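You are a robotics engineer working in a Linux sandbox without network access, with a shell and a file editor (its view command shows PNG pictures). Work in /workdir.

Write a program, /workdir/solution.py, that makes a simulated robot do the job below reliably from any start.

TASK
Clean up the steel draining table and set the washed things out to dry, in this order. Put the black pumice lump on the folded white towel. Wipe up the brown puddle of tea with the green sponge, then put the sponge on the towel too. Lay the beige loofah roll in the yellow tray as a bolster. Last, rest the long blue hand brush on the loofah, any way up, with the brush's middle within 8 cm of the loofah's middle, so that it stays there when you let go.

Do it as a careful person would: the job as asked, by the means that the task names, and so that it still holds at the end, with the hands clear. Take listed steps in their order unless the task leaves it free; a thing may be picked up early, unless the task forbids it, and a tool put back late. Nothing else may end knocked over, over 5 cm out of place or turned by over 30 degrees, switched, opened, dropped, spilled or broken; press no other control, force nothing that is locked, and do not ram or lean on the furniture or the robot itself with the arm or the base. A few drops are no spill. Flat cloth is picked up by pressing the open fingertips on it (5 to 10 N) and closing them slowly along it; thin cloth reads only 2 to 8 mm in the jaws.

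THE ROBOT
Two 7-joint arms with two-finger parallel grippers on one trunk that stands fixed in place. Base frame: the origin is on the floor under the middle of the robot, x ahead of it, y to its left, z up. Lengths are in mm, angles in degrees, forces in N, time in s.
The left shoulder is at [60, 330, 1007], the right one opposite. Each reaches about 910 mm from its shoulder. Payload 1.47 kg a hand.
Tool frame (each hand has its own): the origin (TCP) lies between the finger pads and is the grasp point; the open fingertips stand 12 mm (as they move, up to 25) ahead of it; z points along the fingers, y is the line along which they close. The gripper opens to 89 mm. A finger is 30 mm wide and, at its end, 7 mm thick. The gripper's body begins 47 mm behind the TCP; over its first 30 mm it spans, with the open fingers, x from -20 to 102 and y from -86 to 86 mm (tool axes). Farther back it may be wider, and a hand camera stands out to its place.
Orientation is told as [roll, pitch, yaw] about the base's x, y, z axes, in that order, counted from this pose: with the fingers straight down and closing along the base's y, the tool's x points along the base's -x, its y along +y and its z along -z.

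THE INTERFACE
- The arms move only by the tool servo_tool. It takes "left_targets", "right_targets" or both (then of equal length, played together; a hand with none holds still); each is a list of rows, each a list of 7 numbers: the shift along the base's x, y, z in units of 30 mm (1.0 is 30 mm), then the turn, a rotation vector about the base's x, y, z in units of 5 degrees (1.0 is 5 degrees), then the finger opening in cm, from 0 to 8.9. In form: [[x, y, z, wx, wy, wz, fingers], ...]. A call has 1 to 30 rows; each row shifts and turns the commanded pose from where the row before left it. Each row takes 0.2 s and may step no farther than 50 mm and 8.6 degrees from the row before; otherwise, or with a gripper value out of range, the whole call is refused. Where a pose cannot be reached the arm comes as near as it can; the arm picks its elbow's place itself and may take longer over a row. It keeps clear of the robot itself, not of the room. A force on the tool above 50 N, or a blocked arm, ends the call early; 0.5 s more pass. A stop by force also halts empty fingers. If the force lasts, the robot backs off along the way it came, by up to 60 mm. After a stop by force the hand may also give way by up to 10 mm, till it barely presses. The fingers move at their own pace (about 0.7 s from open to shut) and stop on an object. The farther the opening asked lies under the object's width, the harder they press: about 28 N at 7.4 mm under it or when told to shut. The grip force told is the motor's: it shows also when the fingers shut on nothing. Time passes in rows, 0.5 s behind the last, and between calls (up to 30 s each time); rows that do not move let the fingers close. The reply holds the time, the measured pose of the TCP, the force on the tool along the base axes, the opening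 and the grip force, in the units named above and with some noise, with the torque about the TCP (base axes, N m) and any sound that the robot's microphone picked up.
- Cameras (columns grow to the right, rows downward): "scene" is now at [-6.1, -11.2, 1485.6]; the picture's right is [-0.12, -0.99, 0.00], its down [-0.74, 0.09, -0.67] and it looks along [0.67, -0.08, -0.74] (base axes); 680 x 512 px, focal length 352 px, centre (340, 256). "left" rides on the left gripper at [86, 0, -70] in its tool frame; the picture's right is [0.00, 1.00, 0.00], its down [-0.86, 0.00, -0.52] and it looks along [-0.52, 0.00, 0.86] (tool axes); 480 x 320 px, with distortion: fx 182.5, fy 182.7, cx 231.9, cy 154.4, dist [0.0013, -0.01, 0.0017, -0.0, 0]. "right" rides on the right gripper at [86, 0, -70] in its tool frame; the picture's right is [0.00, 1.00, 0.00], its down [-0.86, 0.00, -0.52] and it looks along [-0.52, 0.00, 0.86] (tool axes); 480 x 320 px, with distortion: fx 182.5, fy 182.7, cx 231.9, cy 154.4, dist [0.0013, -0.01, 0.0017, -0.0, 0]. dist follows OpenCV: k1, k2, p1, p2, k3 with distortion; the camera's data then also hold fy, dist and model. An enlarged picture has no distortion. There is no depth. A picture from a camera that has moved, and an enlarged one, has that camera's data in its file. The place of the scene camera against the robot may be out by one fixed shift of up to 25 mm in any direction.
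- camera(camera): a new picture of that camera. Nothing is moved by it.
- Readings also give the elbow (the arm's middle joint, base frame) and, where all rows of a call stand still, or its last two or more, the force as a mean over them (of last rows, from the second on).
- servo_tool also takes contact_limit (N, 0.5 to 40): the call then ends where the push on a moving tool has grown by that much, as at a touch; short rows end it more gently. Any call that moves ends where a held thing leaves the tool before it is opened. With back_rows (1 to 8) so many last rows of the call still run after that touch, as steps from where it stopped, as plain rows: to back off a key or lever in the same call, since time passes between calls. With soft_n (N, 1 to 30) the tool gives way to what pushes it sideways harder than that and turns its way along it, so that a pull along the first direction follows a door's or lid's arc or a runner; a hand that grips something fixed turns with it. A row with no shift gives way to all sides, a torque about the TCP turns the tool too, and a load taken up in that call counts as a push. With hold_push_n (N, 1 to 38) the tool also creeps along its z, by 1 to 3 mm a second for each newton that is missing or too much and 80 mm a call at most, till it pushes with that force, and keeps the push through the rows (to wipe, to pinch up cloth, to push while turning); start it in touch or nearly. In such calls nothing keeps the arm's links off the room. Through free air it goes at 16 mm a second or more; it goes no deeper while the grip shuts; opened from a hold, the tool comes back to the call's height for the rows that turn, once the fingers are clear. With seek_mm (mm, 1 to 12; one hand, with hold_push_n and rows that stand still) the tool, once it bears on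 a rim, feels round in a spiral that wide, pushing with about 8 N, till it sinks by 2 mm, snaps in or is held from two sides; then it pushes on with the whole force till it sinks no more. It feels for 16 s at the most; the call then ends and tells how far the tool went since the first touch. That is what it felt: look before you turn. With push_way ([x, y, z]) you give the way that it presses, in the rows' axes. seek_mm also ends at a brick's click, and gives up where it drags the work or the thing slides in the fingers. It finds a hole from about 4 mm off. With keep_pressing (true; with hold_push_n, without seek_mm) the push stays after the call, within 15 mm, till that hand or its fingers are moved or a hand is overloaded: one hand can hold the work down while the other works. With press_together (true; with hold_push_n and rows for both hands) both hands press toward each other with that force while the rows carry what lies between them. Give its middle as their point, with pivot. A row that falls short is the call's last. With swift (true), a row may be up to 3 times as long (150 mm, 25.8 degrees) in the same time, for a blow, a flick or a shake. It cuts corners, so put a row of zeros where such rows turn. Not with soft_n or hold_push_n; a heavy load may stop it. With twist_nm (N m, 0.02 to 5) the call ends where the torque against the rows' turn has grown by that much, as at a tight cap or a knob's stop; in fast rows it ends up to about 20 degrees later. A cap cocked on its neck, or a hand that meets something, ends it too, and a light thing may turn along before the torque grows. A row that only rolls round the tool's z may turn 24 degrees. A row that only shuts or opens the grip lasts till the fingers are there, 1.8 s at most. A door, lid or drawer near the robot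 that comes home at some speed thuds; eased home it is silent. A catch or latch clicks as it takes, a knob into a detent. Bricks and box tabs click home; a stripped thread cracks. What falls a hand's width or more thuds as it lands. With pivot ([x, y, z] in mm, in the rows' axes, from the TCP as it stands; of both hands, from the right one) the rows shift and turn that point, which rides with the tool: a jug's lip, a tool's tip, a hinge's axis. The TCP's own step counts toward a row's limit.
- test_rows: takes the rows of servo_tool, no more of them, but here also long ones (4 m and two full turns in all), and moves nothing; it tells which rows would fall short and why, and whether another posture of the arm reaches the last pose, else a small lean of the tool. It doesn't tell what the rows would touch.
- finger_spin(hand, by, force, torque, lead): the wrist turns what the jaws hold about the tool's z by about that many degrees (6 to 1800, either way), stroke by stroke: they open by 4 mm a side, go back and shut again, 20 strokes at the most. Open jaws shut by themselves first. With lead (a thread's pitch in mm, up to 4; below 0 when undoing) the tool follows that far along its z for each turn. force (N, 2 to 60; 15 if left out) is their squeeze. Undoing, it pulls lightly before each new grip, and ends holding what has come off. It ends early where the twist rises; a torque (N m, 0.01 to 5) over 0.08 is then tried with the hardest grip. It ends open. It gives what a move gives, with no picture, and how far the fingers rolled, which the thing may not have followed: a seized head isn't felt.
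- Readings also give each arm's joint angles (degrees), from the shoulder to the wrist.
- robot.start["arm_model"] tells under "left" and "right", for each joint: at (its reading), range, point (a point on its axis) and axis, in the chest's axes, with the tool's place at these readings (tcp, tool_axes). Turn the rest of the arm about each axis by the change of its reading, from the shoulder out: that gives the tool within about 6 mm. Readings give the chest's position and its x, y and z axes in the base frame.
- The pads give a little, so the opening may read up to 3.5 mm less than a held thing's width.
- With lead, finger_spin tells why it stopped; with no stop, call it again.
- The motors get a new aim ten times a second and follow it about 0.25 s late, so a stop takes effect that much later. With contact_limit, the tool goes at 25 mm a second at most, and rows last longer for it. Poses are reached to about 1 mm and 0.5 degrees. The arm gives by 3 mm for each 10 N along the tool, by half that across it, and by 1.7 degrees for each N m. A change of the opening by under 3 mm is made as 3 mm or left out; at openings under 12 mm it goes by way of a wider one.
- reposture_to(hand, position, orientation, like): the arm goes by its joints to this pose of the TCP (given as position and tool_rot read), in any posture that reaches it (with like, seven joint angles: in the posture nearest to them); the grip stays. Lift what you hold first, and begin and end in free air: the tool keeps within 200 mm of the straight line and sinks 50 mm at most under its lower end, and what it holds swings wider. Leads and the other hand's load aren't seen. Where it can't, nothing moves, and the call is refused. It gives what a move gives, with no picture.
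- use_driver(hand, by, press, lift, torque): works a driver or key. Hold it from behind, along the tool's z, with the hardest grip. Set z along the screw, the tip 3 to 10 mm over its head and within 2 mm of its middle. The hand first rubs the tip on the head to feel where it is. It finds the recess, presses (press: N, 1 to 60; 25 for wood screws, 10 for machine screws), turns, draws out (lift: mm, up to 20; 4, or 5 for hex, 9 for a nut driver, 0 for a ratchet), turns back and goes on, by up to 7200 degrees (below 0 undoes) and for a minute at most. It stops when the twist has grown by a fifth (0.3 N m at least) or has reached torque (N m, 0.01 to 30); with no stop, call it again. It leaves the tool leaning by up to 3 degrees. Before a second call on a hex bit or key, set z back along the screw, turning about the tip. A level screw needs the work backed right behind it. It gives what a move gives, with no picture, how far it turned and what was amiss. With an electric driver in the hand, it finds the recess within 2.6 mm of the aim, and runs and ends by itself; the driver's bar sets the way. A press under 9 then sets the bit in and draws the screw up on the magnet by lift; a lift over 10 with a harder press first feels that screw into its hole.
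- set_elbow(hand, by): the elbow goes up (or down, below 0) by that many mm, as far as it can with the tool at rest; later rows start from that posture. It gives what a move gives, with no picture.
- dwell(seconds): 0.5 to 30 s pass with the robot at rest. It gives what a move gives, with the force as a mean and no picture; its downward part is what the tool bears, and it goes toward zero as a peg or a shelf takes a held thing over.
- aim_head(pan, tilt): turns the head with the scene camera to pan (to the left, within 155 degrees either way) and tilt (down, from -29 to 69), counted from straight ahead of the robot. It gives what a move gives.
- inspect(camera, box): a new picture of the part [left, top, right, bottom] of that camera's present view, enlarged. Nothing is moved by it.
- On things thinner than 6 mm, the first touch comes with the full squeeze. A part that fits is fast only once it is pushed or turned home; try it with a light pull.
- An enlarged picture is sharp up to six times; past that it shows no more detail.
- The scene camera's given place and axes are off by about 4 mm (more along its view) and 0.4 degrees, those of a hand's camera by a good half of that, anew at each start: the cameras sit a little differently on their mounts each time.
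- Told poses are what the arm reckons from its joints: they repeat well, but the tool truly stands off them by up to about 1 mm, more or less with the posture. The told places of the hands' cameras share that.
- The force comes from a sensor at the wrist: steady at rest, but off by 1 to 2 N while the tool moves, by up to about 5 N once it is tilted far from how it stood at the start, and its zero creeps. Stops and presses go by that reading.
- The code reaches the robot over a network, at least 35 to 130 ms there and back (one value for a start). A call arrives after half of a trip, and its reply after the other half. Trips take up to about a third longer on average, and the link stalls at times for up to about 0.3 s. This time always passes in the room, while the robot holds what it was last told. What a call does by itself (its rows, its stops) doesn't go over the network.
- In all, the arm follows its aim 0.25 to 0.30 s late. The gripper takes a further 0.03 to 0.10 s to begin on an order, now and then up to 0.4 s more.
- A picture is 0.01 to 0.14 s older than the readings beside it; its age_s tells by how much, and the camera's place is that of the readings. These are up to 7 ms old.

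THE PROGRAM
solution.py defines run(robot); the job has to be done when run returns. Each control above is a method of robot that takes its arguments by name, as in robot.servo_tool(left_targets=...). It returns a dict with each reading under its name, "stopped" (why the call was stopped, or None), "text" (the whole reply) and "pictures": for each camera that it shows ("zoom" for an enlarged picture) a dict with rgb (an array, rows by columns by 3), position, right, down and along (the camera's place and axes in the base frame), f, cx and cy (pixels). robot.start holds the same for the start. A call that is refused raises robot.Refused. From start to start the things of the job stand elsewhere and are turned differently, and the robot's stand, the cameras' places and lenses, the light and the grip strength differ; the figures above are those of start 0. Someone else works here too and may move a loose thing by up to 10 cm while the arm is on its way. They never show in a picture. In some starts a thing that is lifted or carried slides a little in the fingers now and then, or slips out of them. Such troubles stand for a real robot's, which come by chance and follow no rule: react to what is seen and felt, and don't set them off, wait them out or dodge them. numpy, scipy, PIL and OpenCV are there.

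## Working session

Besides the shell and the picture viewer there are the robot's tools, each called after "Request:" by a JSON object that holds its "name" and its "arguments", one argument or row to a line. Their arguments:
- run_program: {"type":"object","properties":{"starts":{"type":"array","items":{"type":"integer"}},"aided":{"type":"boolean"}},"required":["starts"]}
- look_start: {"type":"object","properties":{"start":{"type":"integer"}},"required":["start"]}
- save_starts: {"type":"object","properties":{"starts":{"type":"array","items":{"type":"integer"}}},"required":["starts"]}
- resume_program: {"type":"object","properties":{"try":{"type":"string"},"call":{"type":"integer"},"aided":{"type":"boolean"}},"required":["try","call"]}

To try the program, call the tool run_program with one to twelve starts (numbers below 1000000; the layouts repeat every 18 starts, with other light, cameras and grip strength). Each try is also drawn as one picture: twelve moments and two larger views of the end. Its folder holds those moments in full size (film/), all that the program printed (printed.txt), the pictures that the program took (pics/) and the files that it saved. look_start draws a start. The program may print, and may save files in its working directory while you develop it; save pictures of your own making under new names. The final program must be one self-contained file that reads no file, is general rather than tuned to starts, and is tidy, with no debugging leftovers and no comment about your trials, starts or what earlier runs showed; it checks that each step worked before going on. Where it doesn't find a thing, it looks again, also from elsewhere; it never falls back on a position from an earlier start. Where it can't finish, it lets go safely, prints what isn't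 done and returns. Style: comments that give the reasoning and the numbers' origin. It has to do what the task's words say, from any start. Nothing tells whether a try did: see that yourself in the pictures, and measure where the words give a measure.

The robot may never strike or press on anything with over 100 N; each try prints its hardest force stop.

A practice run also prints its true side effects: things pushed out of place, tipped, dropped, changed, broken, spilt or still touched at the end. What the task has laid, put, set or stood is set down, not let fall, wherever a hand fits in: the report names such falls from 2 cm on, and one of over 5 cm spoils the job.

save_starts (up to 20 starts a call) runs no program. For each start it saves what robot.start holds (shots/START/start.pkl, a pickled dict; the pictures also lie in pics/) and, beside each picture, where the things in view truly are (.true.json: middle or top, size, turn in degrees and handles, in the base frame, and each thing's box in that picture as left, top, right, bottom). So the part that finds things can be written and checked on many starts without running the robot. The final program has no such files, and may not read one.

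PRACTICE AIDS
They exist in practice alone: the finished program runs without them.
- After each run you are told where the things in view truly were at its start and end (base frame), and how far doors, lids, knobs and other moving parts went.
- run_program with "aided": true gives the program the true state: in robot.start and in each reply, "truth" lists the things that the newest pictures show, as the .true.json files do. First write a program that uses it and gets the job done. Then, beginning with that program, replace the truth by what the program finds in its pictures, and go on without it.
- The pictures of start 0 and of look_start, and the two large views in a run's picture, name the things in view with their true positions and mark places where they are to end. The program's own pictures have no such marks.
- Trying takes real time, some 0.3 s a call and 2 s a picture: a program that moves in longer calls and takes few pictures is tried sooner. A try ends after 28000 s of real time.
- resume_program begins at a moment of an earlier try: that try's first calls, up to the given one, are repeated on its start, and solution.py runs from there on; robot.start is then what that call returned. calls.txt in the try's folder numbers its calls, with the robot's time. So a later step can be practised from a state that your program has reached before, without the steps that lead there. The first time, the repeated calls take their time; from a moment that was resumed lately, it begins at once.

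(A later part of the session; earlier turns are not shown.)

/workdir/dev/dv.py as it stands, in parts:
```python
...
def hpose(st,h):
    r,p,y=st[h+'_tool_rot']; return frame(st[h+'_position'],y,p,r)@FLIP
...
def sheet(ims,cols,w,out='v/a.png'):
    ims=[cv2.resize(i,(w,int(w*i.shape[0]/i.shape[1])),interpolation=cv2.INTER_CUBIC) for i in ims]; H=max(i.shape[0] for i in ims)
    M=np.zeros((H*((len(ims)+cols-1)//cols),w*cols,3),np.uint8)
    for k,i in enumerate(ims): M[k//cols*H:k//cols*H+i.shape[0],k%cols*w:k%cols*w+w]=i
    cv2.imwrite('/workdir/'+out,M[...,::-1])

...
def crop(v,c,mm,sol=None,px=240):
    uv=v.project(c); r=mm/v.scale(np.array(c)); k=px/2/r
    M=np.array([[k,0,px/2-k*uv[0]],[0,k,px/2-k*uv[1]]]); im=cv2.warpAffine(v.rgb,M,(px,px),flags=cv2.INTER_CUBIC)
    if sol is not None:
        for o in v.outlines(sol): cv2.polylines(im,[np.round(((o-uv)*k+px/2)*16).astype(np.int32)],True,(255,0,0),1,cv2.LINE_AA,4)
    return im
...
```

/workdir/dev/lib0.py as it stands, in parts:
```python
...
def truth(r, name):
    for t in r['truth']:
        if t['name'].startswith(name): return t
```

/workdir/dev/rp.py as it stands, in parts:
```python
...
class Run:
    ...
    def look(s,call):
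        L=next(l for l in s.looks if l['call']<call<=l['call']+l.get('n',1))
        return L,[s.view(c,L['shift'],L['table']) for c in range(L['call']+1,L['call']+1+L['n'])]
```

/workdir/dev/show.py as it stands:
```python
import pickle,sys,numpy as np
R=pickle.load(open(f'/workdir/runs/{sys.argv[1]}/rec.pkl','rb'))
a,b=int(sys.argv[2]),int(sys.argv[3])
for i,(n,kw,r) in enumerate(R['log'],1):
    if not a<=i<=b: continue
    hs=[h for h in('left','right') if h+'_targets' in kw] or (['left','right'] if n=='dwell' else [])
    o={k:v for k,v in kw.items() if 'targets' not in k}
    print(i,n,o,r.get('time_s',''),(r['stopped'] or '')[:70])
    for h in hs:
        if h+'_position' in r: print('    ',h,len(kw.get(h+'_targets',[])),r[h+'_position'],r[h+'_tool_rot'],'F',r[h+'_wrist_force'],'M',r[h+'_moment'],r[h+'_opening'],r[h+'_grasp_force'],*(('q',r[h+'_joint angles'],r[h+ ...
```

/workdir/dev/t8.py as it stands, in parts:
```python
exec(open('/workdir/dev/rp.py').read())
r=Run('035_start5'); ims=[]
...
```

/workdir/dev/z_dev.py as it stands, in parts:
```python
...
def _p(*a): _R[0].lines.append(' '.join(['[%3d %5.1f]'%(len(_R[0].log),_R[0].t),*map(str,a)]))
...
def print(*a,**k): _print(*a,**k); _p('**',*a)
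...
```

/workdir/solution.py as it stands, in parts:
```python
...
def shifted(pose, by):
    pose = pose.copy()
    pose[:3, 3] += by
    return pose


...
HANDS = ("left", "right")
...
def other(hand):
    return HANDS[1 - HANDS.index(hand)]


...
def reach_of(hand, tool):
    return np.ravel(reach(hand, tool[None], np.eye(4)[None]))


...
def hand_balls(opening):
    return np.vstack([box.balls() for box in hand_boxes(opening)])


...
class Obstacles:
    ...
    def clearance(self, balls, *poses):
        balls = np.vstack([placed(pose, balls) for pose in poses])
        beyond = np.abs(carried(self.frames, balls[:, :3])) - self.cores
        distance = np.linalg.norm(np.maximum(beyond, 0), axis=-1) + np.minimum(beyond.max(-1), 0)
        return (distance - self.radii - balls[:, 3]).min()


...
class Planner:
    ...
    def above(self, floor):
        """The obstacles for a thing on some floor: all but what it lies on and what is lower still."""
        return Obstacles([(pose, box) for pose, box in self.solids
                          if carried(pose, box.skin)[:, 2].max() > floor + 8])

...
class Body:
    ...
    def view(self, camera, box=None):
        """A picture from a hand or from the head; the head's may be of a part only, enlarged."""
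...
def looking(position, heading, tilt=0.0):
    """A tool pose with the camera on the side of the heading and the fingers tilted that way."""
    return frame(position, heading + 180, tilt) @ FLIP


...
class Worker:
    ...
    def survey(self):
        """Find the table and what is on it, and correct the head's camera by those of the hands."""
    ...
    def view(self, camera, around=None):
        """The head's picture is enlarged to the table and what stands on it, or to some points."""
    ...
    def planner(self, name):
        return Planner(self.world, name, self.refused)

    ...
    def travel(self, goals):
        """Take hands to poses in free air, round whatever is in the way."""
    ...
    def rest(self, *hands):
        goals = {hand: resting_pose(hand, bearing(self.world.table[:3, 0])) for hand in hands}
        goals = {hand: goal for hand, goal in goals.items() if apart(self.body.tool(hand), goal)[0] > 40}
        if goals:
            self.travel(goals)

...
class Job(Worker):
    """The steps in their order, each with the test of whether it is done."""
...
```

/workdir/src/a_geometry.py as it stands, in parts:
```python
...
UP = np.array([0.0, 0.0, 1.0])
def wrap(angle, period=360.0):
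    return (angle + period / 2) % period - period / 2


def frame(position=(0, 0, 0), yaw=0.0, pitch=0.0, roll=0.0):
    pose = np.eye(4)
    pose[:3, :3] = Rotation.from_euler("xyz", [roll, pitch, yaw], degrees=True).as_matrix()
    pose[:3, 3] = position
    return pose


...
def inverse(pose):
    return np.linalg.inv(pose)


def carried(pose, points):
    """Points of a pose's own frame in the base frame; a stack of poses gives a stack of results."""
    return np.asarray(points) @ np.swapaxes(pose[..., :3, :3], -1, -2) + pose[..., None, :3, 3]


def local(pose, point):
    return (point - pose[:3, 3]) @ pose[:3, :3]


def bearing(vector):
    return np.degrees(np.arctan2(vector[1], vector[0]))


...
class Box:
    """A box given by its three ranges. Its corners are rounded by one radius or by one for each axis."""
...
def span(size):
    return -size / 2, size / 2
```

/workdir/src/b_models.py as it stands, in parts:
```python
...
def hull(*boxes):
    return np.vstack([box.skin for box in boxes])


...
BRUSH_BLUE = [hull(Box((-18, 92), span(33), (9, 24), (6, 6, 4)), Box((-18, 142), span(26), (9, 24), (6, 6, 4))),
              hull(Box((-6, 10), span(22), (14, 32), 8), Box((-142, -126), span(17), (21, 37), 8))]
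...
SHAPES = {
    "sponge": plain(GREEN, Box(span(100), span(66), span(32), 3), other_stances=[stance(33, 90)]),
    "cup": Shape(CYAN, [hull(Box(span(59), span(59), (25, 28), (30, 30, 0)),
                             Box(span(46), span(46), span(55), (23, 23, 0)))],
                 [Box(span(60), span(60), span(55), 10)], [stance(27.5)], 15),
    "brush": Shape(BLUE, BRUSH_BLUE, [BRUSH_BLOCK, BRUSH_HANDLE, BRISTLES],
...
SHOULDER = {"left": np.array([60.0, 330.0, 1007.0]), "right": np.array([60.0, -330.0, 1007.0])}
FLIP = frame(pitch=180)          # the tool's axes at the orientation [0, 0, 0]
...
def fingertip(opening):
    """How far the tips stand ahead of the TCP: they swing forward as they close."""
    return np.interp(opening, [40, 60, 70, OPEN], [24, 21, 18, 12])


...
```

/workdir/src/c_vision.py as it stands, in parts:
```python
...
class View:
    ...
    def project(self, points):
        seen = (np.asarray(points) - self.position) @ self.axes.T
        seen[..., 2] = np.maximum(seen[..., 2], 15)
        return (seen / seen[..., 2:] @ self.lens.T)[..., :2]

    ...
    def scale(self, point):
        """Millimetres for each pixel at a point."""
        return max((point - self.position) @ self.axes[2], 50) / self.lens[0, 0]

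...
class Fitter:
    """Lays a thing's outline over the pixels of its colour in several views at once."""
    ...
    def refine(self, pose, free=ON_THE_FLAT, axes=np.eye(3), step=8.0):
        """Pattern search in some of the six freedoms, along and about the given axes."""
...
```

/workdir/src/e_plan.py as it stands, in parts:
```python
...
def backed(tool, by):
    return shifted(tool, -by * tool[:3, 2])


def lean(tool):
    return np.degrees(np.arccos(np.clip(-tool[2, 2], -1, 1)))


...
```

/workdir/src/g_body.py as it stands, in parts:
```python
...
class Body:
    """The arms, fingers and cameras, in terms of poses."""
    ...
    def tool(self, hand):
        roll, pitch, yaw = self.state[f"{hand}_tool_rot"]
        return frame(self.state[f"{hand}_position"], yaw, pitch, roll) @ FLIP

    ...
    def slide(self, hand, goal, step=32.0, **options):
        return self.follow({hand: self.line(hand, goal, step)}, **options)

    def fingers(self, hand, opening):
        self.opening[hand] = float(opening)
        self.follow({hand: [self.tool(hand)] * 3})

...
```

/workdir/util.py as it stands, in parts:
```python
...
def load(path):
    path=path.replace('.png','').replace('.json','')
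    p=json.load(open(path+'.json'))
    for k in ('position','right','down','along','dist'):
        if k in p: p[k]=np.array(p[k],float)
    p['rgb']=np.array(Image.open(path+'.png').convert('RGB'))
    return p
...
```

```bash
cd /workdir && cat > dev/x.sh <<'E'
#!/bin/sh
# build an experiment: dev build + a file that redefines _run
cd /workdir; cat src/*.py dev/z_dev.py dev/$1.py > solution.py; python3 -m py_compile solution.py; rm -rf __pycache__
E
chmod +x dev/x.sh; cat > dev/e19.py <<'E'

def _run(robot):
    job=Job(robot); job.survey(); body=job.body; w=job.world
    c=np.array(robot.truth['pumice'][0])
    for hand in HANDS:
        job.rest(other(hand))
        for tilt,dist in ((-38,105),(-5,110),(31,120)):
            for head in range(-180,180,30 if tilt<0 else 90):
                T=looking((0,0,0),head,tilt)
                cam=T[:3,:3]@np.array([86,0,-70.]); d=T[:3,:3]@np.array([-0.30,0,0.954])
                T=shifted(T,c-d*(dist+35)-cam)
                s,t=reach_of(hand,T)
                ob=job.planner(None).above(0)
                if not(300<s<620 and abs(t)<135) or ob.clearance(hand_balls(89),T)<8: continue
                try: job.travel({hand:T}); body.view(hand); _p('view',hand,tilt,head)
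                except Mishap as m: _p('no',m)
E
dev/x.sh e19
```

```text
(no output)
```

Request:
{"name": "run_program", "arguments": {
  "starts": [16],
  "aided": true
}}

```text
start 16: the program ran to its end; ended at 192 s after 95 calls; force stops 0; side effects: none; picture: runs/036_start16/film.png
truly, at the start (base frame, mm): pumice lump middle [516.0, 121.0, 874.0], turned -173.0 degrees; folded hand towel middle [702.0, -298.0, 887.0], turned -180.0 degrees; sponge middle [550.0, -120.0, 876.0]; loofah middle [762.0, 180.0, 891.0], turned 180.0 degrees; pocket finds tray inside top [721.0, 12.0, 864.0], turned -178.0 degrees; hand brush middle [873.0, -120.0, 899.0], turned 180.0 degrees; dosing cup middle [608.0, 250.0, 888.0], turned 180.0 degrees
truly, at the end (base frame, mm): pumice lump middle [516.0, 121.0, 874.0], turned -173.0 degrees; folded hand towel middle [702.0, -298.0, 887.0], turned -180.0 degrees; sponge middle [550.0, -120.0, 876.0]; loofah middle [762.0, 180.0, 891.0], turned 180.0 degrees; pocket finds tray inside top [721.0, 12.0, 864.0], turned -178.0 degrees; hand brush middle [873.0, -120.0, 899.0], turned 180.0 degrees; pocket finds tray middle [721.0, 12.0, 880.0], turned -178.0 degrees; dosing cup middle [608.0, 250.0, 888.0], turned 180.0 degrees; sensor soap dispenser power button middle [894.0, 230.0, 955.0], slid to -0.0 (shut 0.0, open 3.0); laundry soap middle [938.0, -10.0, 878.0], turned -90.0 degrees
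truly, parts that move: sensor soap dispenser pump rod slides from 0 (shut) to 13 (open) mm: -0 at the start, -0 to -0 on the way, -0 at the end; sensor soap dispenser power button slides from 0 (shut) to 3 (open) mm: -0 at the start, -0 to -0 on the way, -0 at the end
cpu 7 s, sim 192 s, 95 calls
```

```bash
cd /workdir && cat > dev/t9.py <<'E'
exec(open('/workdir/dev/rp.py').read())
r=Run('036_start16'); ims=[]; c=np.array([516,121,874.])
W=frame((740,-30,860))
calls=[k for k in r.pics if r.pics[k][1] in HANDS][2:]
print(len(calls))
for k in calls:
    v=r.view(k,table=W); im=crop(v,c,42,px=200); d=v.position-c
    im=(255*(im/255.)**0.6).astype(np.uint8)
    cv2.putText(im,'%d az%.0f el%.0f'%(k,wrap(bearing(d)+173),np.degrees(np.arcsin(d[2]/np.linalg.norm(d)))),(2,12),0,0.42,(255,255,0),1)
    ims.append(im)
sheet(ims,7,200)
E
python3 dev/t9.py
```

```text
34
```

View /workdir/v/a.png

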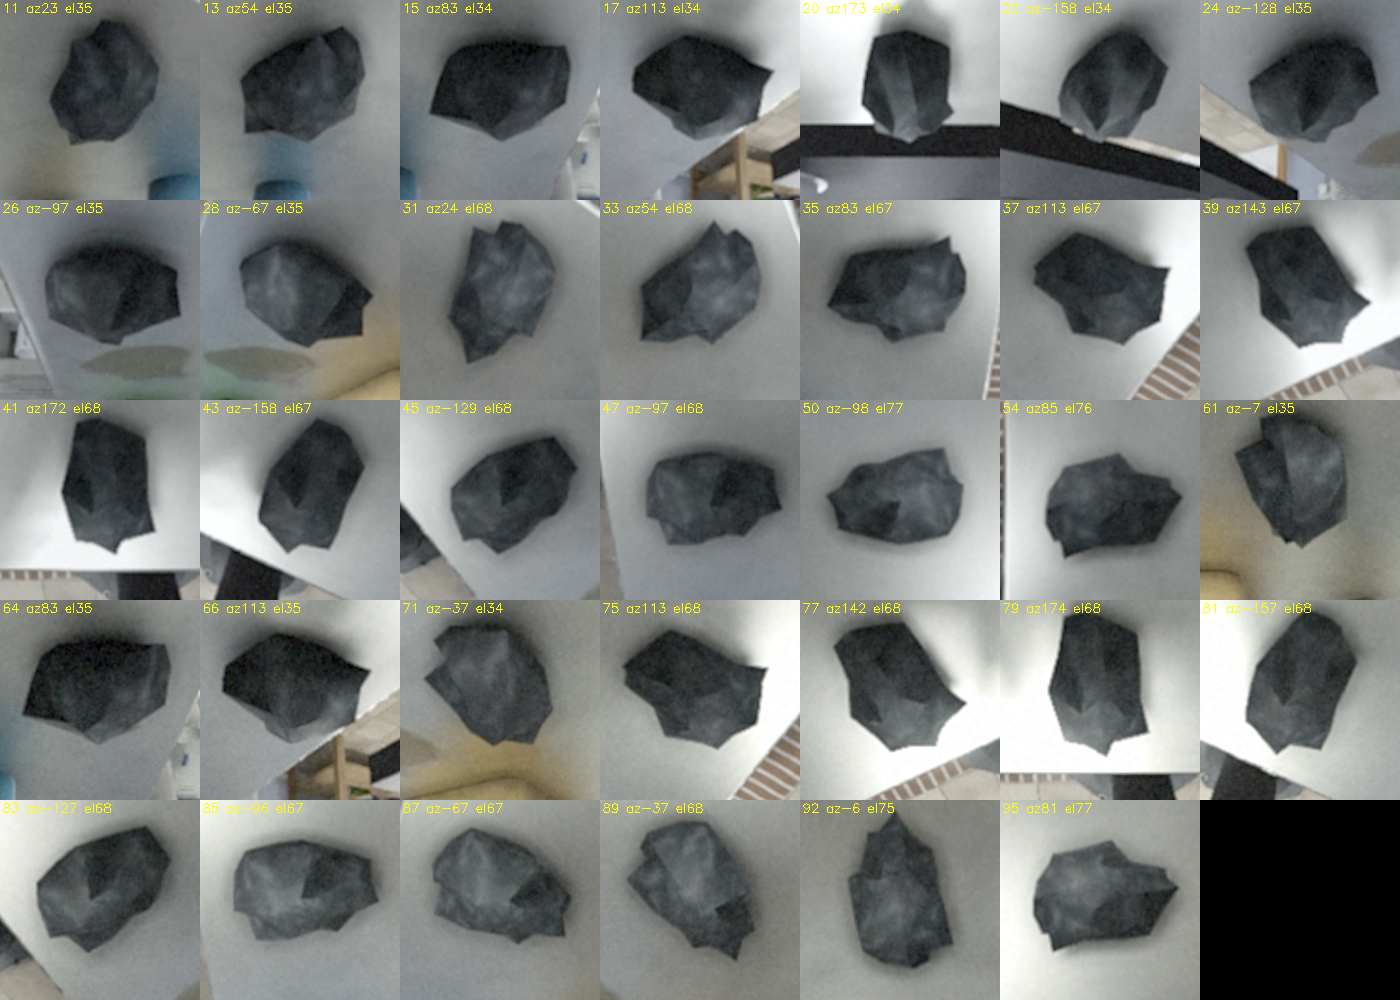

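```bash
cd /workdir && cat > dev/t10.py <<'E'
exec(open('/workdir/dev/rp.py').read())
r=Run('036_start16'); c=np.array([516,121,874.]); P=frame(c,-173)
W=frame((740,-30,860))
calls=[k for k in r.pics if r.pics[k][1] in HANDS][2:]
g=np.stack(np.meshgrid(np.arange(-36,37.),np.arange(-30,31.),np.arange(-14,24.),indexing='ij'),-1)
pts=carried(P,g.reshape(-1,3)); out=np.zeros(len(pts))
for k in calls:
    v=r.view(k,table=W); uv=v.project(c); L=cv2.GaussianBlur(v.rgb.astype(np.float32).mean(2),(0,0),0.7)
    yy,xx=np.mgrid[:320,:480]; rad=np.hypot(xx-uv[0],yy-uv[1])*v.scale(c)
    inn=np.percentile(L[rad<12],80); ring=np.percentile(L[(rad>33)&(rad<40)],30)
    m=(L<(inn+ring)/2).astype(np.float32)
    p=v.project(pts).astype(np.float32)
    out+=cv2.remap(m,p.reshape(73,-1,2),None,cv2.INTER_LINEAR).ravel()<0.5
occ=(out<=3).reshape(g.shape[:3]); Q=g[occ]
print(Q.min(0),Q.max(0))
ims=[]
for z in range(0,34,3):
    im=cv2.resize((occ[:,:,z].T*255).astype(np.uint8),None,fx=4,fy=4,interpolation=0)[::-1].copy(); im=np.dstack([im]*3)
    cv2.putText(im,'h%d'%z,(2,14),0,0.5,(255,255,0),1); cv2.drawMarker(im,(146,122),(255,0,0)); ims.append(im)
sheet(ims,4,292)
for yaw in range(0,180,15):
    d=np.array([np.cos(np.radians(yaw)),np.sin(np.radians(yaw)),0]); n=np.cross(UP,d); s=Q@d
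    a,b=Q[s>s.max()-0.8].mean(0),Q[s<s.min()+0.8].mean(0)
    print(yaw,'w%.0f'%np.ptp(s),'A side %.0f h %.0f'%(a@n,a[2]+14),'B side %.0f h %.0f'%(b@n,b[2]+14))
E
python3 dev/t10.py
cat > dev/e20.py <<'E'

def _run(robot):
    job=Job(robot); job.survey(); body=job.body; w=job.world; hand='left'
    def truth():
        job.look(hand); c,y,t=robot.truth['pumice']; return np.array(c),y,t
    home=np.array([520,130,0.])
    job.travel({hand:looking((520,130,990),0)})
    for tilt,rel,depth in [(0,r,13) for r in (0,20,40,60,90,120,140,160)]+[(12,r,13) for r in (0,180,30,150)]+[(22,r,13) for r in (0,180,20,160,200,340)]+[(32,0,13),(32,180,13)]:
        c,y,t=truth()
        pad=10*np.cos(np.radians(tilt))+15*abs(np.sin(np.radians(tilt)))-depth
        width=42+12*abs(np.sin(np.radians(rel)))
        best=None
        for flip in (0,180) if tilt==0 else (0,):
            T=backed(frame((c[0],c[1],875),y)@frame(pad*UP,rel+flip,tilt)@FLIP,fingertip(width)-10)
            if best is None or abs(reach_of(hand,T)[1])<abs(reach_of(hand,best)[1]): best=T
        T=best
        s,tw=reach_of(hand,T)
        if abs(tw)>150 or not 290<s<630:
            # turn the lump with an upright grip first
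            U=min((backed(frame((c[0],c[1],872),y+f)@FLIP,14) for f in (0,180)),key=lambda U:abs(reach_of(hand,U)[1]))
            body.opening[hand]=76; body.slide(hand,backed(U,60)); body.slide(hand,U,step=10); body.fingers(hand,25); body.slide(hand,backed(U,8))
            want=min(range(0,360,30),key=lambda a:abs(reach_of(hand,frame((*home[:2],875),a)@frame(pad*UP,rel,tilt)@FLIP)[1]))
            V=frame((*home[:2],875),want)@inverse(frame((c[0],c[1],875),y))@U
            if abs(reach_of(hand,V)[1])>165: V=frame((*home[:2],875),want+50)@inverse(frame((c[0],c[1],875),y))@U
            body.slide(hand,backed(V,8)); body.slide(hand,V,step=4); body.fingers(hand,76); body.slide(hand,backed(V,90))
            c,y,t=truth(); T=backed(frame((c[0],c[1],875),y)@frame(pad*UP,rel,tilt)@FLIP,fingertip(width)-10)
        body.opening[hand]=80
        body.slide(hand,backed(T,80)); body.slide(hand,T,step=10); z0=body.tool(hand)[2,3]
        body.fingers(hand,25); st=body.state
        msg='tilt %d rel %d (lump tilt %s): w %.1f rise %.1f Fz %.1f'%(tilt,rel,t,body.width(hand),body.tool(hand)[2,3]-z0,st[hand+'_wrist_force'][2])
        s=body.slide(hand,shifted(T,15*UP),step=10)
        s=s or body.slide(hand,shifted(T,(0,-60,15))) or body.slide(hand,shifted(T,15*UP))
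        c2,y2,t2=truth()
        print(msg,'-> w %.1f'%body.width(hand),'LOST' if s else '','moved',(c2-c-(0,0,15)).tolist(),'turn %.0f tilt %s'%(wrap(y2-y),t2))
        body.slide(hand,shifted(T,1*UP),step=4); body.fingers(hand,80); body.slide(hand,backed(T,90))
E
dev/x.sh e20
```

```text
[-32. -17. -14.] [26. 20. 17.]
0 w58 A side 3 h 1 B side -0 h 10
15 w59 A side 1 h 1 B side 5 h 8
30 w56 A side 1 h 3 B side 12 h 6
45 w53 A side -1 h 7 B side 15 h 5
60 w48 A side -6 h 8 B side 18 h 4
75 w41 A side -12 h 9 B side 3 h 10
90 w37 A side 3 h 6 B side 1 h 12
105 w41 A side 12 h 6 B side -6 h 8
120 w46 A side 11 h 5 B side -8 h 4
135 w50 A side 7 h 7 B side -6 h 3
150 w53 A side 6 h 12 B side -6 h 1
165 w57 A side 7 h 11 B side -6 h 1
```

Request:
{"name": "run_program", "arguments": {
  "starts": [16],
  "aided": true
}}

```text
start 16: the program ran to its end; ended at 484 s after 287 calls; force stops 0; side effects: none; picture: runs/037_start16/film.png
truly, at the start (base frame, mm): pumice lump middle [516.0, 121.0, 874.0], turned -173.0 degrees; folded hand towel middle [702.0, -298.0, 887.0], turned -180.0 degrees; sponge middle [550.0, -120.0, 876.0]; loofah middle [762.0, 180.0, 891.0], turned 180.0 degrees; pocket finds tray inside top [721.0, 12.0, 864.0], turned -178.0 degrees; hand brush middle [873.0, -120.0, 899.0], turned 180.0 degrees; dosing cup middle [608.0, 250.0, 888.0], turned 180.0 degrees
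truly, at the end (base frame, mm): pumice lump middle [513.0, 136.0, 874.0], turned 5.0 degrees; folded hand towel middle [702.0, -298.0, 887.0], turned -180.0 degrees; sponge middle [550.0, -120.0, 876.0]; loofah middle [762.0, 180.0, 891.0], turned 180.0 degrees; pocket finds tray inside top [721.0, 12.0, 864.0], turned -178.0 degrees; hand brush middle [873.0, -120.0, 899.0], turned 180.0 degrees; dosing cup middle [608.0, 250.0, 888.0], turned 180.0 degrees; pocket finds tray middle [721.0, 12.0, 880.0], turned -178.0 degrees; sensor soap dispenser power button middle [894.0, 230.0, 955.0], slid to -0.0 (shut 0.0, open 3.0)
truly, parts that move: sensor soap dispenser pump rod slides from 0 (shut) to 13 (open) mm: -0 at the start, -0 to -0 on the way, -0 at the end; sensor soap dispenser power button slides from 0 (shut) to 3 (open) mm: -0 at the start, -0 to -0 on the way, -0 at the end
tilt 0 rel 0 (lump tilt 0): w 38.8 rise 0.9 Fz -0.2 -> w 38.8  moved [1.0, 0.0, -1.0] turn -2 tilt 0
tilt 0 rel 20 (lump tilt 0): w 38.8 rise 0.2 Fz 1.3 -> w 38.8  moved [0.0, 1.0, 2.0] turn 16 tilt 1
tilt 0 rel 40 (lump tilt 0): w 52.5 rise 0.2 Fz 0.3 -> w 52.5  moved [-1.0, 1.0, 0.0] turn 0 tilt 1
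tilt 0 rel 60 (lump tilt 0): w 52.8 rise 0.5 Fz 0.5 -> w 52.8  moved [0.0, 1.0, 0.0] turn 4 tilt 3
tilt 0 rel 90 (lump tilt 0): w 59.2 rise 1.4 Fz 2.6 -> w 59.2  moved [-1.0, 0.0, -1.0] turn 0 tilt 1
tilt 0 rel 120 (lump tilt 0): w 59.5 rise 0.2 Fz 2.4 -> w 59.5  moved [-1.0, 0.0, 0.0] turn -1 tilt 1
tilt 0 rel 140 (lump tilt 0): w 46.5 rise 0.4 Fz 0.4 -> w 45.2  moved [4.0, 3.0, 1.0] turn -25 tilt 0
tilt 0 rel 160 (lump tilt 0): w 45.5 rise 0.4 Fz 0.8 -> w 45.5  moved [3.0, 2.0, 1.0] turn -5 tilt 0
tilt 12 rel 0 (lump tilt 0): w 38.8 rise 1.1 Fz 0.1 -> w 38.5  moved [0.0, 1.0, -2.0] turn -3 tilt 4
tilt 12 rel 180 (lump tilt 0): w 38.5 rise 0.3 Fz 0.7 -> w 38.0  moved [0.0, 2.0, -4.0] turn -3 tilt 8
tilt 12 rel 30 (lump tilt 0): w 39.2 rise 1.6 Fz 3.0 -> w 39.2  moved [-1.0, 0.0, -2.0] turn 28 tilt 1
tilt 12 rel 150 (lump tilt 0): w 46.5 rise 0.3 Fz 0.3 -> w 46.5  moved [-6.0, -3.0, 0.0] turn -11 tilt 0
tilt 22 rel 0 (lump tilt 0): w 38.8 rise 0.2 Fz 0.2 -> w 38.8  moved [-1.0, 0.0, 1.0] turn -3 tilt 0
tilt 22 rel 180 (lump tilt 0): w 38.8 rise -0.1 Fz -0.1 -> w 38.8  moved [0.0, 1.0, 1.0] turn -1 tilt 1
tilt 22 rel 20 (lump tilt 0): w 38.5 rise 0.3 Fz 1.0 -> w 38.5  moved [-2.0, 0.0, -1.0] turn 16 tilt 0
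tilt 22 rel 160 (lump tilt 0): w 38.8 rise 1.0 Fz 2.5 -> w 38.8  moved [2.0, 3.0, 0.0] turn -20 tilt 1
tilt 22 rel 200 (lump tilt 0): w 38.8 rise 0.4 Fz 0.2 -> w 38.8  moved [0.0, 2.0, 0.0] turn 14 tilt 0
tilt 22 rel 340 (lump tilt 0): w 39.5 rise 0.9 Fz 0.7 -> w 39.5  moved [4.0, 2.0, 0.0] turn -19 tilt 0
tilt 32 rel 0 (lump tilt 0): w 38.8 rise 0.1 Fz 0.1 -> w 38.8  moved [-4.0, 1.0, 0.0] turn -6 tilt 0
tilt 32 rel 180 (lump tilt 0): w 38.8 rise 0.0 Fz 0.2 -> w 38.8  moved [1.0, 1.0, 0.0] turn -1 tilt 0
cpu 50 s, sim 484 s, 287 calls
```

View /workdir/v/a.png

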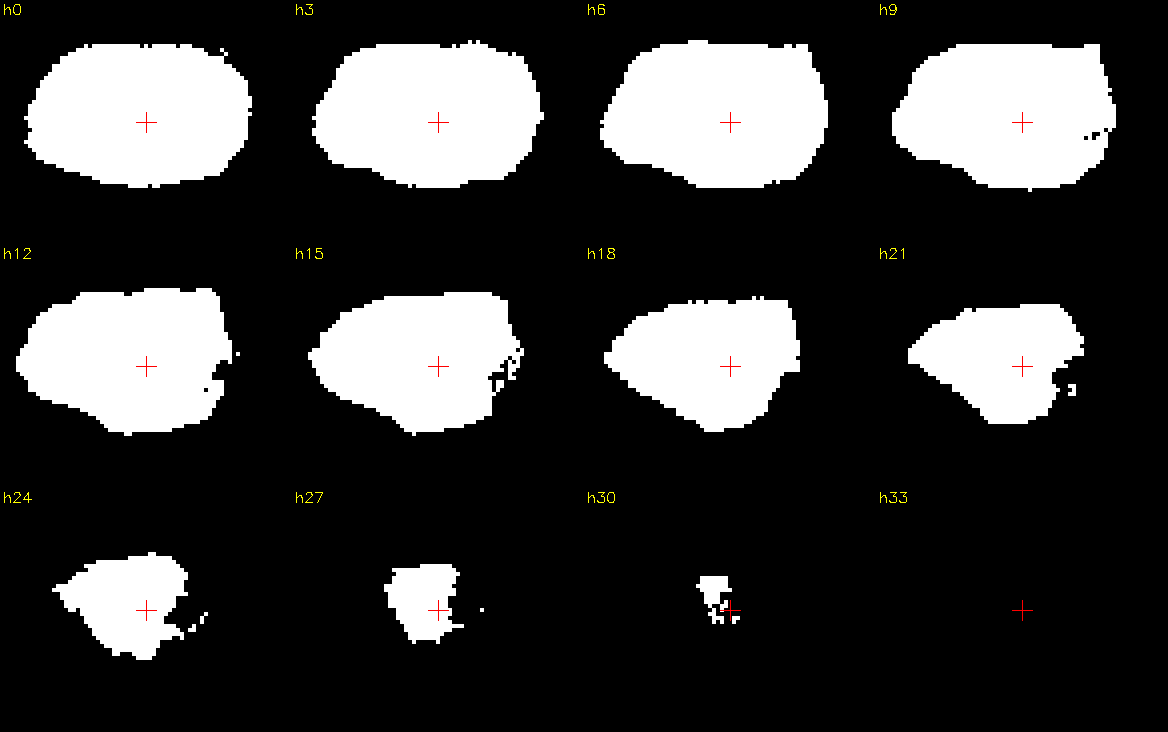

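```bash
cd /workdir && cat > dev/t11.py <<'E'
exec(open('/workdir/dev/rp.py').read())
for n in ('035_start0','035_start13','035_start5'):
    r=Run(n); ks=sorted(r.pics)[-6:]
    for k in ks:
        T=r.pics[k][4]
        print(n,k,r.pics[k][1],[(t['name'][:6],t['centre'],t['yaw'],t['tilt'],t['foot_top_z']) for t in T if t['name'] in('hand brush','loofah')])
# wrist geometry: where is the wrist centre against the tool, and how does it compare with the guess
import glob
rows=[]
for d in ('035_start0','035_start13','035_start5','036_start16'):
    r=Run(d)
    for n,kw,st in r.log:
        if n!='servo_tool': continue
        for h in HANDS:
            if h+'_targets' not in kw: continue
            m=r.R['start']['arm_model'][h]; moved=frame(st['chest position']); pts=[]
            for point,axis,at,angle in zip(m['point'],m['axis'],m['at'],st[h+'_joint angles']):
                pts.append(carried(moved,[point])[0]); turn=np.eye(4); turn[:3,:3]=Rotation.from_rotvec(np.multiply(axis,angle-at),degrees=True).as_matrix(); moved=moved@shifted(turn,point-turn[:3,:3]@point)
            T=hpose(st,h); w=local(T,pts[4]); s=local(T,SHOULDER[h]); dn=-UP@T[:3,:3]
            f=pts[3]-pts[4]
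            rows.append((lean(T),*w,wrap(bearing(w)-bearing(s)),wrap(bearing(w)-bearing(dn)),np.degrees(np.arcsin(f[2]/np.linalg.norm(f))),st[h+'_joint angles'][5]))
rows=np.array(rows)
for lo,hi in((0,10),(10,28),(28,50),(50,75),(75,100)):
    q=rows[(rows[:,0]>=lo)&(rows[:,0]<hi)]
    print(lo,hi,len(q),'r',np.percentile(np.hypot(q[:,1],q[:,2]),[0,100]).round(),'z',np.percentile(q[:,3],[0,100]).round(),'vs shoulder',np.percentile(np.abs(q[:,4]),[50,90,100]).round(),'vs down',np.percentile(np.abs(q[:,5]),[10,50,90]).round(),'forearm slope',np.percentile(q[:,6],[0,50,100]).round(),'q6',np.percentile(q[:,7],[0,50,100]).round())
E
python3 dev/t11.py
```

```text
035_start0 136 left [('loofah', [736.0, 31.0, 895.0], 159.0, 3, [860.0, 930.0]), ('hand b', [776.0, 20.0, 952.0], 160.0, 179, [911.0, 993.0])]
035_start0 139 left [('loofah', [735.0, 32.0, 895.0], 159.0, 0, [864.0, 926.0]), ('hand b', [769.0, 24.0, 954.0], 160.0, 174, [900.0, 1007.0])]
035_start0 140 scene [('loofah', [735.0, 32.0, 895.0], 159.0, 0, [864.0, 926.0]), ('hand b', [769.0, 24.0, 954.0], 160.0, 174, [900.0, 1007.0])]
035_start0 142 scene [('loofah', [735.0, 32.0, 895.0], 159.0, 0, [864.0, 926.0]), ('hand b', [769.0, 24.0, 954.0], 160.0, 174, [900.0, 1007.0])]
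035_start0 143 left [('loofah', [735.0, 32.0, 895.0], 159.0, 0, [864.0, 926.0]), ('hand b', [769.0, 24.0, 954.0], 160.0, 174, [900.0, 1007.0])]
035_start0 146 scene [('loofah', [735.0, 32.0, 895.0], 159.0, 0, [864.0, 926.0]), ('hand b', [769.0, 24.0, 954.0], 160.0, 174, [900.0, 1007.0])]
035_start13 151 left [('loofah', [660.0, 85.0, 895.0], 90.0, 3, [860.0, 930.0]), ('hand b', [660.0, 52.0, 953.0], 93.0, 179, [913.0, 993.0])]
035_start13 154 left [('loofah', [660.0, 85.0, 895.0], 90.0, 0, [864.0, 926.0]), ('hand b', [660.0, 64.0, 954.0], 93.0, 173, [899.0, 1009.0])]
035_start13 155 scene [('loofah', [660.0, 85.0, 895.0], 90.0, 0, [864.0, 926.0]), ('hand b', [660.0, 64.0, 954.0], 93.0, 173, [899.0, 1009.0])]
035_start13 157 scene [('loofah', [660.0, 85.0, 895.0], 90.0, 0, [864.0, 926.0]), ('hand b', [660.0, 64.0, 954.0], 93.0, 173, [899.0, 1009.0])]
035_start13 158 left [('loofah', [660.0, 85.0, 895.0], 90.0, 0, [864.0, 926.0]), ('hand b', [660.0, 64.0, 954.0], 93.0, 173, [899.0, 1009.0])]
035_start13 161 scene [('loofah', [660.0, 85.0, 895.0], 90.0, 0, [864.0, 926.0]), ('hand b', [660.0, 64.0, 954.0], 93.0, 173, [899.0, 1009.0])]
035_start5 250 left [('loofah', [737.0, 70.0, 895.0], 180.0, 3, [860.0, 930.0]), ('hand b', [793.0, 72.0, 951.0], -179.0, 179, [909.0, 993.0])]
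035_start5 253 left [('loofah', [737.0, 70.0, 895.0], 180.0, 3, [860.0, 930.0]), ('hand b', [792.0, 73.0, 951.0], -179.0, 178, [908.0, 995.0])]
035_start5 254 scene [('loofah', [737.0, 70.0, 895.0], 180.0, 3, [860.0, 930.0]), ('hand b', [792.0, 73.0, 951.0], -179.0, 178, [908.0, 995.0])]
035_start5 256 scene [('loofah', [737.0, 70.0, 895.0], 180.0, 3, [860.0, 930.0]), ('hand b', [792.0, 73.0, 951.0], -179.0, 178, [908.0, 995.0])]
035_start5 257 left [('loofah', [737.0, 70.0, 895.0], 180.0, 3, [860.0, 930.0]), ('hand b', [792.0, 73.0, 951.0], -179.0, 178, [908.0, 995.0])]
035_start5 260 scene [('loofah', [737.0, 70.0, 895.0], 180.0, 3, [860.0, 930.0]), ('hand b', [792.0, 73.0, 951.0], -179.0, 178, [908.0, 995.0])]
0 10 140 r [75. 77.] z [-248. -246.] vs shoulder [  5.  12. 174.] vs down [ 11.  88. 166.] forearm slope [-18.   7.  26.] q6 [-84.  71.  98.]
10 28 145 r [76. 77.] z [-248. -246.] vs shoulder [10. 16. 30.] vs down [ 4. 29. 88.] forearm slope [-13.   8.  29.] q6 [27. 55. 90.]
28 50 107 r [76. 77.] z [-248. -246.] vs shoulder [ 20.  31. 146.] vs down [ 29.  57. 104.] forearm slope [-2. 15. 32.] q6 [-69.  38. 114.]
50 75 19 r [76. 77.] z [-247. -246.] vs shoulder [ 46.  52. 101.] vs down [ 48. 108. 115.] forearm slope [12. 18. 36.] q6 [-46.  61.  71.]
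75 100 43 r [76. 77.] z [-247. -246.] vs shoulder [52. 81. 88.] vs down [  3. 138. 144.] forearm slope [24. 34. 55.] q6 [-67.  73.  90.]
```

```bash
cd /workdir && python3 dev/show.py 035_start5 233 243 q | cut -c1-250 | grep -E "right|left" | sed 's/F \[.*\] M \[[^]]*\]//' ; python3 - <<'E'
import pickle
R=pickle.load(open('/workdir/runs/035_start5/rec.pkl','rb'))
for h in('left','right'): print(R['start']['arm_model'][h]['range'], R['start'][h+'_joint angles'])
for n in('035_start0','035_start13'):
    R=pickle.load(open(f'/workdir/runs/{n}/rec.pkl','rb'))
    for h in('left','right'): print(n,h,[round(r[h+'_joint angles'][5]) for k,kw,r in R['log'] if k=='servo_tool' and h+'_targets' in kw][-26:])
E
grep -E "route brush" runs/035_start0/trace.txt runs/035_start13/trace.txt
```

```text
     left 2 [615.8, 87.0, 1025.2] [89.9, -0.3, -166.4]  36.1 28.0 q [19.4, 20.6, -19.7, 115.2, 104.9, 84.4, -44.3] [207.1, 296.9, 1263.9]
     right 2 [644.8, 42.4, 1024.4] [-89.9, -0.2, 138.0]  68.4 0.1 q [5.2, 40.3, 21.7, 111.7, -30.3, -57.2, 92.4] [284.1, -290.1, 1199.0]
     right 10 [584.3, -25.0, 1024.5] [-89.9, -0.2, 138.0]  68.4 0.0 q [0.3, 29.7, 18.6, 130.4, -33.9, -67.3, 94.0] [248.0, -311.9, 1237.0]
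     right 7 [529.1, -159.1, 1046.6] [-61.3, 6.2, 141.1]  68.4 0.0 q [-16.2, 0.3, 8.8, 131.5, -91.8, -46.1, 141.0] [113.9, -337.0, 1300.1]
     right 7 [417.1, -315.6, 1073.2] [-27.8, 7.1, 150.9]  68.4 0.1 q [-47.3, -9.6, 25.7, 112.5, -146.7, -68.6, 175.4] [74.9, -313.0, 1304.1]
     right 7 [339.8, -450.1, 1096.8] [-0.1, -0.1, 160.1]  68.4 0.1 q [-76.5, -6.2, 48.2, 100.2, -175.3, -84.2, 170.9] [99.0, -324.0, 1302.1]
     left 7 [645.5, 82.0, 1021.0] [59.9, 10.1, -165.1]  36.1 27.3 q [29.8, 15.1, -21.8, 107.5, 80.6, 54.4, -30.9] [177.3, 285.0, 1277.2]
     left 7 [680.3, 75.8, 1016.7] [22.9, 20.1, -172.8]  36.1 27.7 q [46.5, 22.1, -32.3, 93.6, 35.1, 44.1, 1.5] [183.9, 240.0, 1262.0]
     left 5 [700.5, 72.4, 1014.7] [-0.2, 21.9, 179.8]  36.1 28.6 q [52.4, 33.3, -39.3, 78.1, 15.1, 54.7, 15.0] [204.8, 196.0, 1230.0]
243 camera {'camera': 'left'}  
[[-175.0, 175.0], [-116.0, 118.0], [-175.0, 175.0], [-3.0, 181.0], [-175.0, 175.0], [-95.0, 178.0], [-175.0, 175.0]] [69.2, -28.6, -28.0, 115.1, -13.0, 90.5, -136.0]
[[-175.0, 175.0], [-116.0, 118.0], [-175.0, 175.0], [-3.0, 181.0], [-175.0, 175.0], [-95.0, 178.0], [-175.0, 175.0]] [52.0, -17.3, -13.6, 110.3, -4.0, 86.7, -140.9]
035_start0 left [39, 35, 35, 41, 49, 48, 44, 41, 41, 47, 88, 77, 62, 74, 73, 68, 68, 42, 39, 53, 52, 47, 45, 45, 53, 92]
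035_start0 right [42, 40, 45, 55, 59, 56, 51, 50, 50, 62, 88, 56, 40, 40, 36, 34, 34, 40, 14, -9, 48, 47, 60, 61, 83, 89]
035_start13 left [77, 68, 68, 75, 68, 67, 63, 62, 62, 74, 88, 76, 64, 81, 77, 73, 73, 59, 62, 77, 74, 71, 70, 70, 82, 91]
035_start13 right [58, 56, 61, 71, 73, 70, 66, 65, 65, 79, 88, 51, 51, 48, 43, 43, 50, 25, 8, 46, 46, 62, 71, 85, 90, 89]
runs/035_start0/trace.txt:[101 191.2] route brush 6.8 R[x32 w36 lean32 st586 tw-22] meet(684,9,1025)180 L[x73 w36 lean22 st561 tw2] (771,16,948)
runs/035_start0/trace.txt:[111 216.5] route brush 4.2 R[x32 w36 lean32 st585 tw-19] meet(684,9,1025)180 L[x73 w36 lean22 st565 tw4] (776,18,948)
runs/035_start0/trace.txt:[127 247.6] route brush 0.3 L[x73 w36 lean90 st413 tw2]  L[x73 w36 lean22 st565 tw4] (776,18,948)
runs/035_start13/trace.txt:[115 225.1] route brush 6.2 R[x73 w36 lean22 st551 tw-24] meet(676,68,1065)-180 L[x30 w36 lean22 st569 tw-70] (659,50,950)
runs/035_start13/trace.txt:[124 248.6] route brush 5.0 R[x73 w36 lean22 st557 tw-24] meet(676,68,1065)-180 L[x30 w36 lean22 st567 tw-70] (660,53,950)
runs/035_start13/trace.txt:[142 280.9] route brush 0.5 L[x30 w36 lean90 st419 tw8]  L[x30 w36 lean22 st565 tw-68] (660,52,950)
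```

```bash
cd /workdir && grep -nE "^ *(23[3-9]|24[01])\b" runs/035_start5/calls.txt | cut -c1-150; head -5 runs/035_start5/calls.txt | cut -c1-200; cat > dev/e21.py <<'E'

def _run(robot):
    b=Body(robot); print(b.state['right_joint angles'],b.state['right_position'])
    try:
        r=robot.reposture_to(hand='right',position=b.state['right_position'],orientation=b.state['right_tool_rot'],like=[10,-10,0,110,0,90,0])
        print(r['text'][:900])
    except robot.Refused as e: print('refused',e)
    try:
        r=robot.reposture_to(hand='right',position=[400,-330,1130],orientation=[0,0,180],like=[10,-10,0,110,0,90,0])
        print(r['right_joint angles'],r['right_position'],r['time_s'],r['stopped'])
    except robot.Refused as e: print('refused',e)
E
dev/x.sh e21
```

```text
233:233 414.7 s servo_tool
234:234 416.1 s servo_tool
235:235 418.6 s servo_tool
236:236 420.8 s servo_tool
237:237 422.8 s servo_tool
238:238 424.7 s servo_tool
239:239 427.3 s servo_tool
240:240 430.1 s servo_tool
241:241 431.7 s servo_tool
1 6.6 s servo_tool
2 7.9 s servo_tool
3 8.0 s camera
4 9.1 s inspect
5 13.6 s servo_tool
```

Request:
{"name": "resume_program", "arguments": {
  "try": "035_start5",
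  "call": 238,
  "aided": true
}}

```text
start 5: the program ran to its end; ended at 432 s after 2 calls; force stops 0; side effects: hand brush is still touched; picture: runs/038_start5/film.png
truly, at the start (base frame, mm): pumice lump middle [560.0, 232.0, 874.0], turned -18.0 degrees; folded hand towel middle [611.0, -250.0, 887.0], turned 180.0 degrees; sponge middle [500.0, -70.0, 876.0]; loofah middle [711.0, 230.0, 891.0], turned 180.0 degrees; pocket finds tray inside top [736.0, 67.0, 864.0], turned 1.0 degrees; hand brush middle [831.0, -101.0, 899.0], turned -172.0 degrees; dosing cup middle [557.0, 300.0, 888.0], turned 180.0 degrees
truly, at the end (base frame, mm): pumice lump middle [670.0, -248.0, 929.0], turned -153.0 degrees; folded hand towel middle [622.0, -255.0, 887.0], turned -179.0 degrees; sponge middle [572.0, -250.0, 931.0]; loofah middle [735.0, 70.0, 895.0], turned 180.0 degrees; pocket finds tray inside top [736.0, 67.0, 864.0], turned 1.0 degrees; hand brush middle [675.0, 66.0, 1024.0], turned 172.0 degrees; pocket finds tray middle [736.0, 67.0, 880.0], turned 1.0 degrees; dosing cup middle [574.0, 335.0, 888.0], turned 164.0 degrees; laundry soap middle [887.0, 40.0, 878.0], turned -90.0 degrees; sensor soap dispenser pump rod middle [877.0, 280.0, 1026.0], slid to -0.0 (shut 0.0, open 13.0); sensor soap dispenser middle [852.0, 280.0, 938.0], turned -90.0 degrees
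truly, parts that move: sensor soap dispenser pump rod slides from 0 (shut) to 13 (open) mm: -0 at the start, -0 to -0 on the way, -0 at the end
[-76.5, -6.2, 48.2, 100.2, -175.3, -84.2, 170.9] [339.8, -450.0, 1096.5]
time_s: 430.7
left_position: [615.8, 86.8, 1024.5]
left_tool_rot: [89.7, -0.4, -166.4]
left_wrist_force: [-0.4, 0.6, 0.5]
left_moment: [0.15, 0.05, 0.04]
left_opening: 36.1
left_grasp_force: 27.7
left_joint angles: [19.5, 20.6, -19.7, 115.2, 104.8, 84.2, -44.1]
left_elbow: [207.1, 297.0, 1264.0]
right_position: [340.1, -450.1, 1096.3]
right_tool_rot: [-0.2, 0.2, 159.9]
right_wrist_force: [-0.5, -0.2, 0.1]
right_moment: [0.03, -0.07, 0.0]
right_opening: 68.4
right_grasp_force: 0.1
right_joint angles: [-14.7, -33.7, -6.0, 125.9, -3.1, 87.5, 0.5]
right_elbow: [-55.9, -304.6, 1280.1]
chest position: [0.1, -0.0, 1006.9]
chest axes: [[1.0, 0.0, -0.0001], [0.0, 1.0, 0.0], [0.0001, 0.0, 1.0]]
head pan, tilt: [-4.8, 42.5]
hardest press of base, trunk or arm so far: 41 N
[-5.0, -25.3, 3.4, 114.4, 1.7, 90.9, -1.9] [399.8, -331.2, 1130.0] 432.5 None
cpu 0 s, sim 432 s, 2 calls
```

```bash
cd /workdir && cat > dev/t12.py <<'E'
exec(open('/workdir/dev/rp.py').read())
import re
ims=[]
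FL=hull(Box((-26,150),span(64),(-41,-30),5),Box((-18,142),span(36),(0,10)))
for n in ('035_start0','035_start13','035_start5'):
    r=Run(n)
    print(n,sorted({m for _,_,x in r.log for m in re.findall(r'so far: (\d+) N',x.get('text',''))},key=int), [k for k in r.log[0][2] if 'press' in k])
    for i,L in enumerate(r.looks):
        if i and r.looks[i-1]['held']=='loofah' and not L['held']:
            _,V=r.look(L['call']+1); T=L['truth']['loofah']; TP=frame(T[0],T[1])
            def err(P): return local(TP,P[:3,3]).round(1),round(wrap(bearing(P[:3,0])-T[1],180),1)
            print('  placed',err(L['poses']['loofah']),'joint',err(L['after']['loofah']))
            P=frame((*L['poses']['loofah'][:2,3],894.5),bearing(L['poses']['loofah'][:3,0]))
            for v in V:
                s=Fitter('loofah',[v],L['poses']).refine(P); print('  ',v.cam,err(s.pose),round(s.fit,2),round(s.seen,2))
                ims.append(crop(v,P[:3,3],120,[carried(s.pose,SHAPES['loofah'].painted[0])],400))
        if L['held']=='brush' and L['n']==2:
            _,V=r.look(L['call']+1); B=L['after']['brush']; keep=(V,B)
    V,B=keep
    for v in V: ims.append(crop(v,B[:3,3],120,[carried(B,FL)]+[carried(B,p) for p in BRUSH_BLUE],400))
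sheet(ims,4,400)
E
python3 dev/t12.py
```

```text
035_start0 [] []
  placed (array([ 0.8,  1.3, -1.1]), np.float64(-0.5)) joint (array([-0.9,  1.6, -1.1]), np.float64(-0.8))
   scene (array([-10.4,  -3.1,  -0.5]), np.float64(0.7)) 0.75 0.85
   left (array([ 0.1,  3.1, -0.5]), np.float64(-0.5)) 0.73 1.0
035_start13 [] []
  placed (array([-6.2,  0.3,  0.7]), np.float64(0.5)) joint (array([0.8, 1.3, 0.7]), np.float64(0.5))
   scene (array([ 3.8,  0.3, -0.5]), np.float64(2.4)) 0.83 1.0
   left (array([-0.2,  1.3, -0.5]), np.float64(0.5)) 0.85 1.0
035_start5 ['31', '35', '36', '40', '41'] []
  placed (array([-2.2,  0.3, -0.3]), np.float64(-0.2)) joint (array([-2.2, -1.2, -0.3]), np.float64(-0.2))
   scene (array([-29.2,   0.3,  -0.5]), np.float64(-3.3)) 0.68 0.56
   left (array([-2.2, -1.2, -0.5]), np.float64(-0.2)) 0.88 1.0
```

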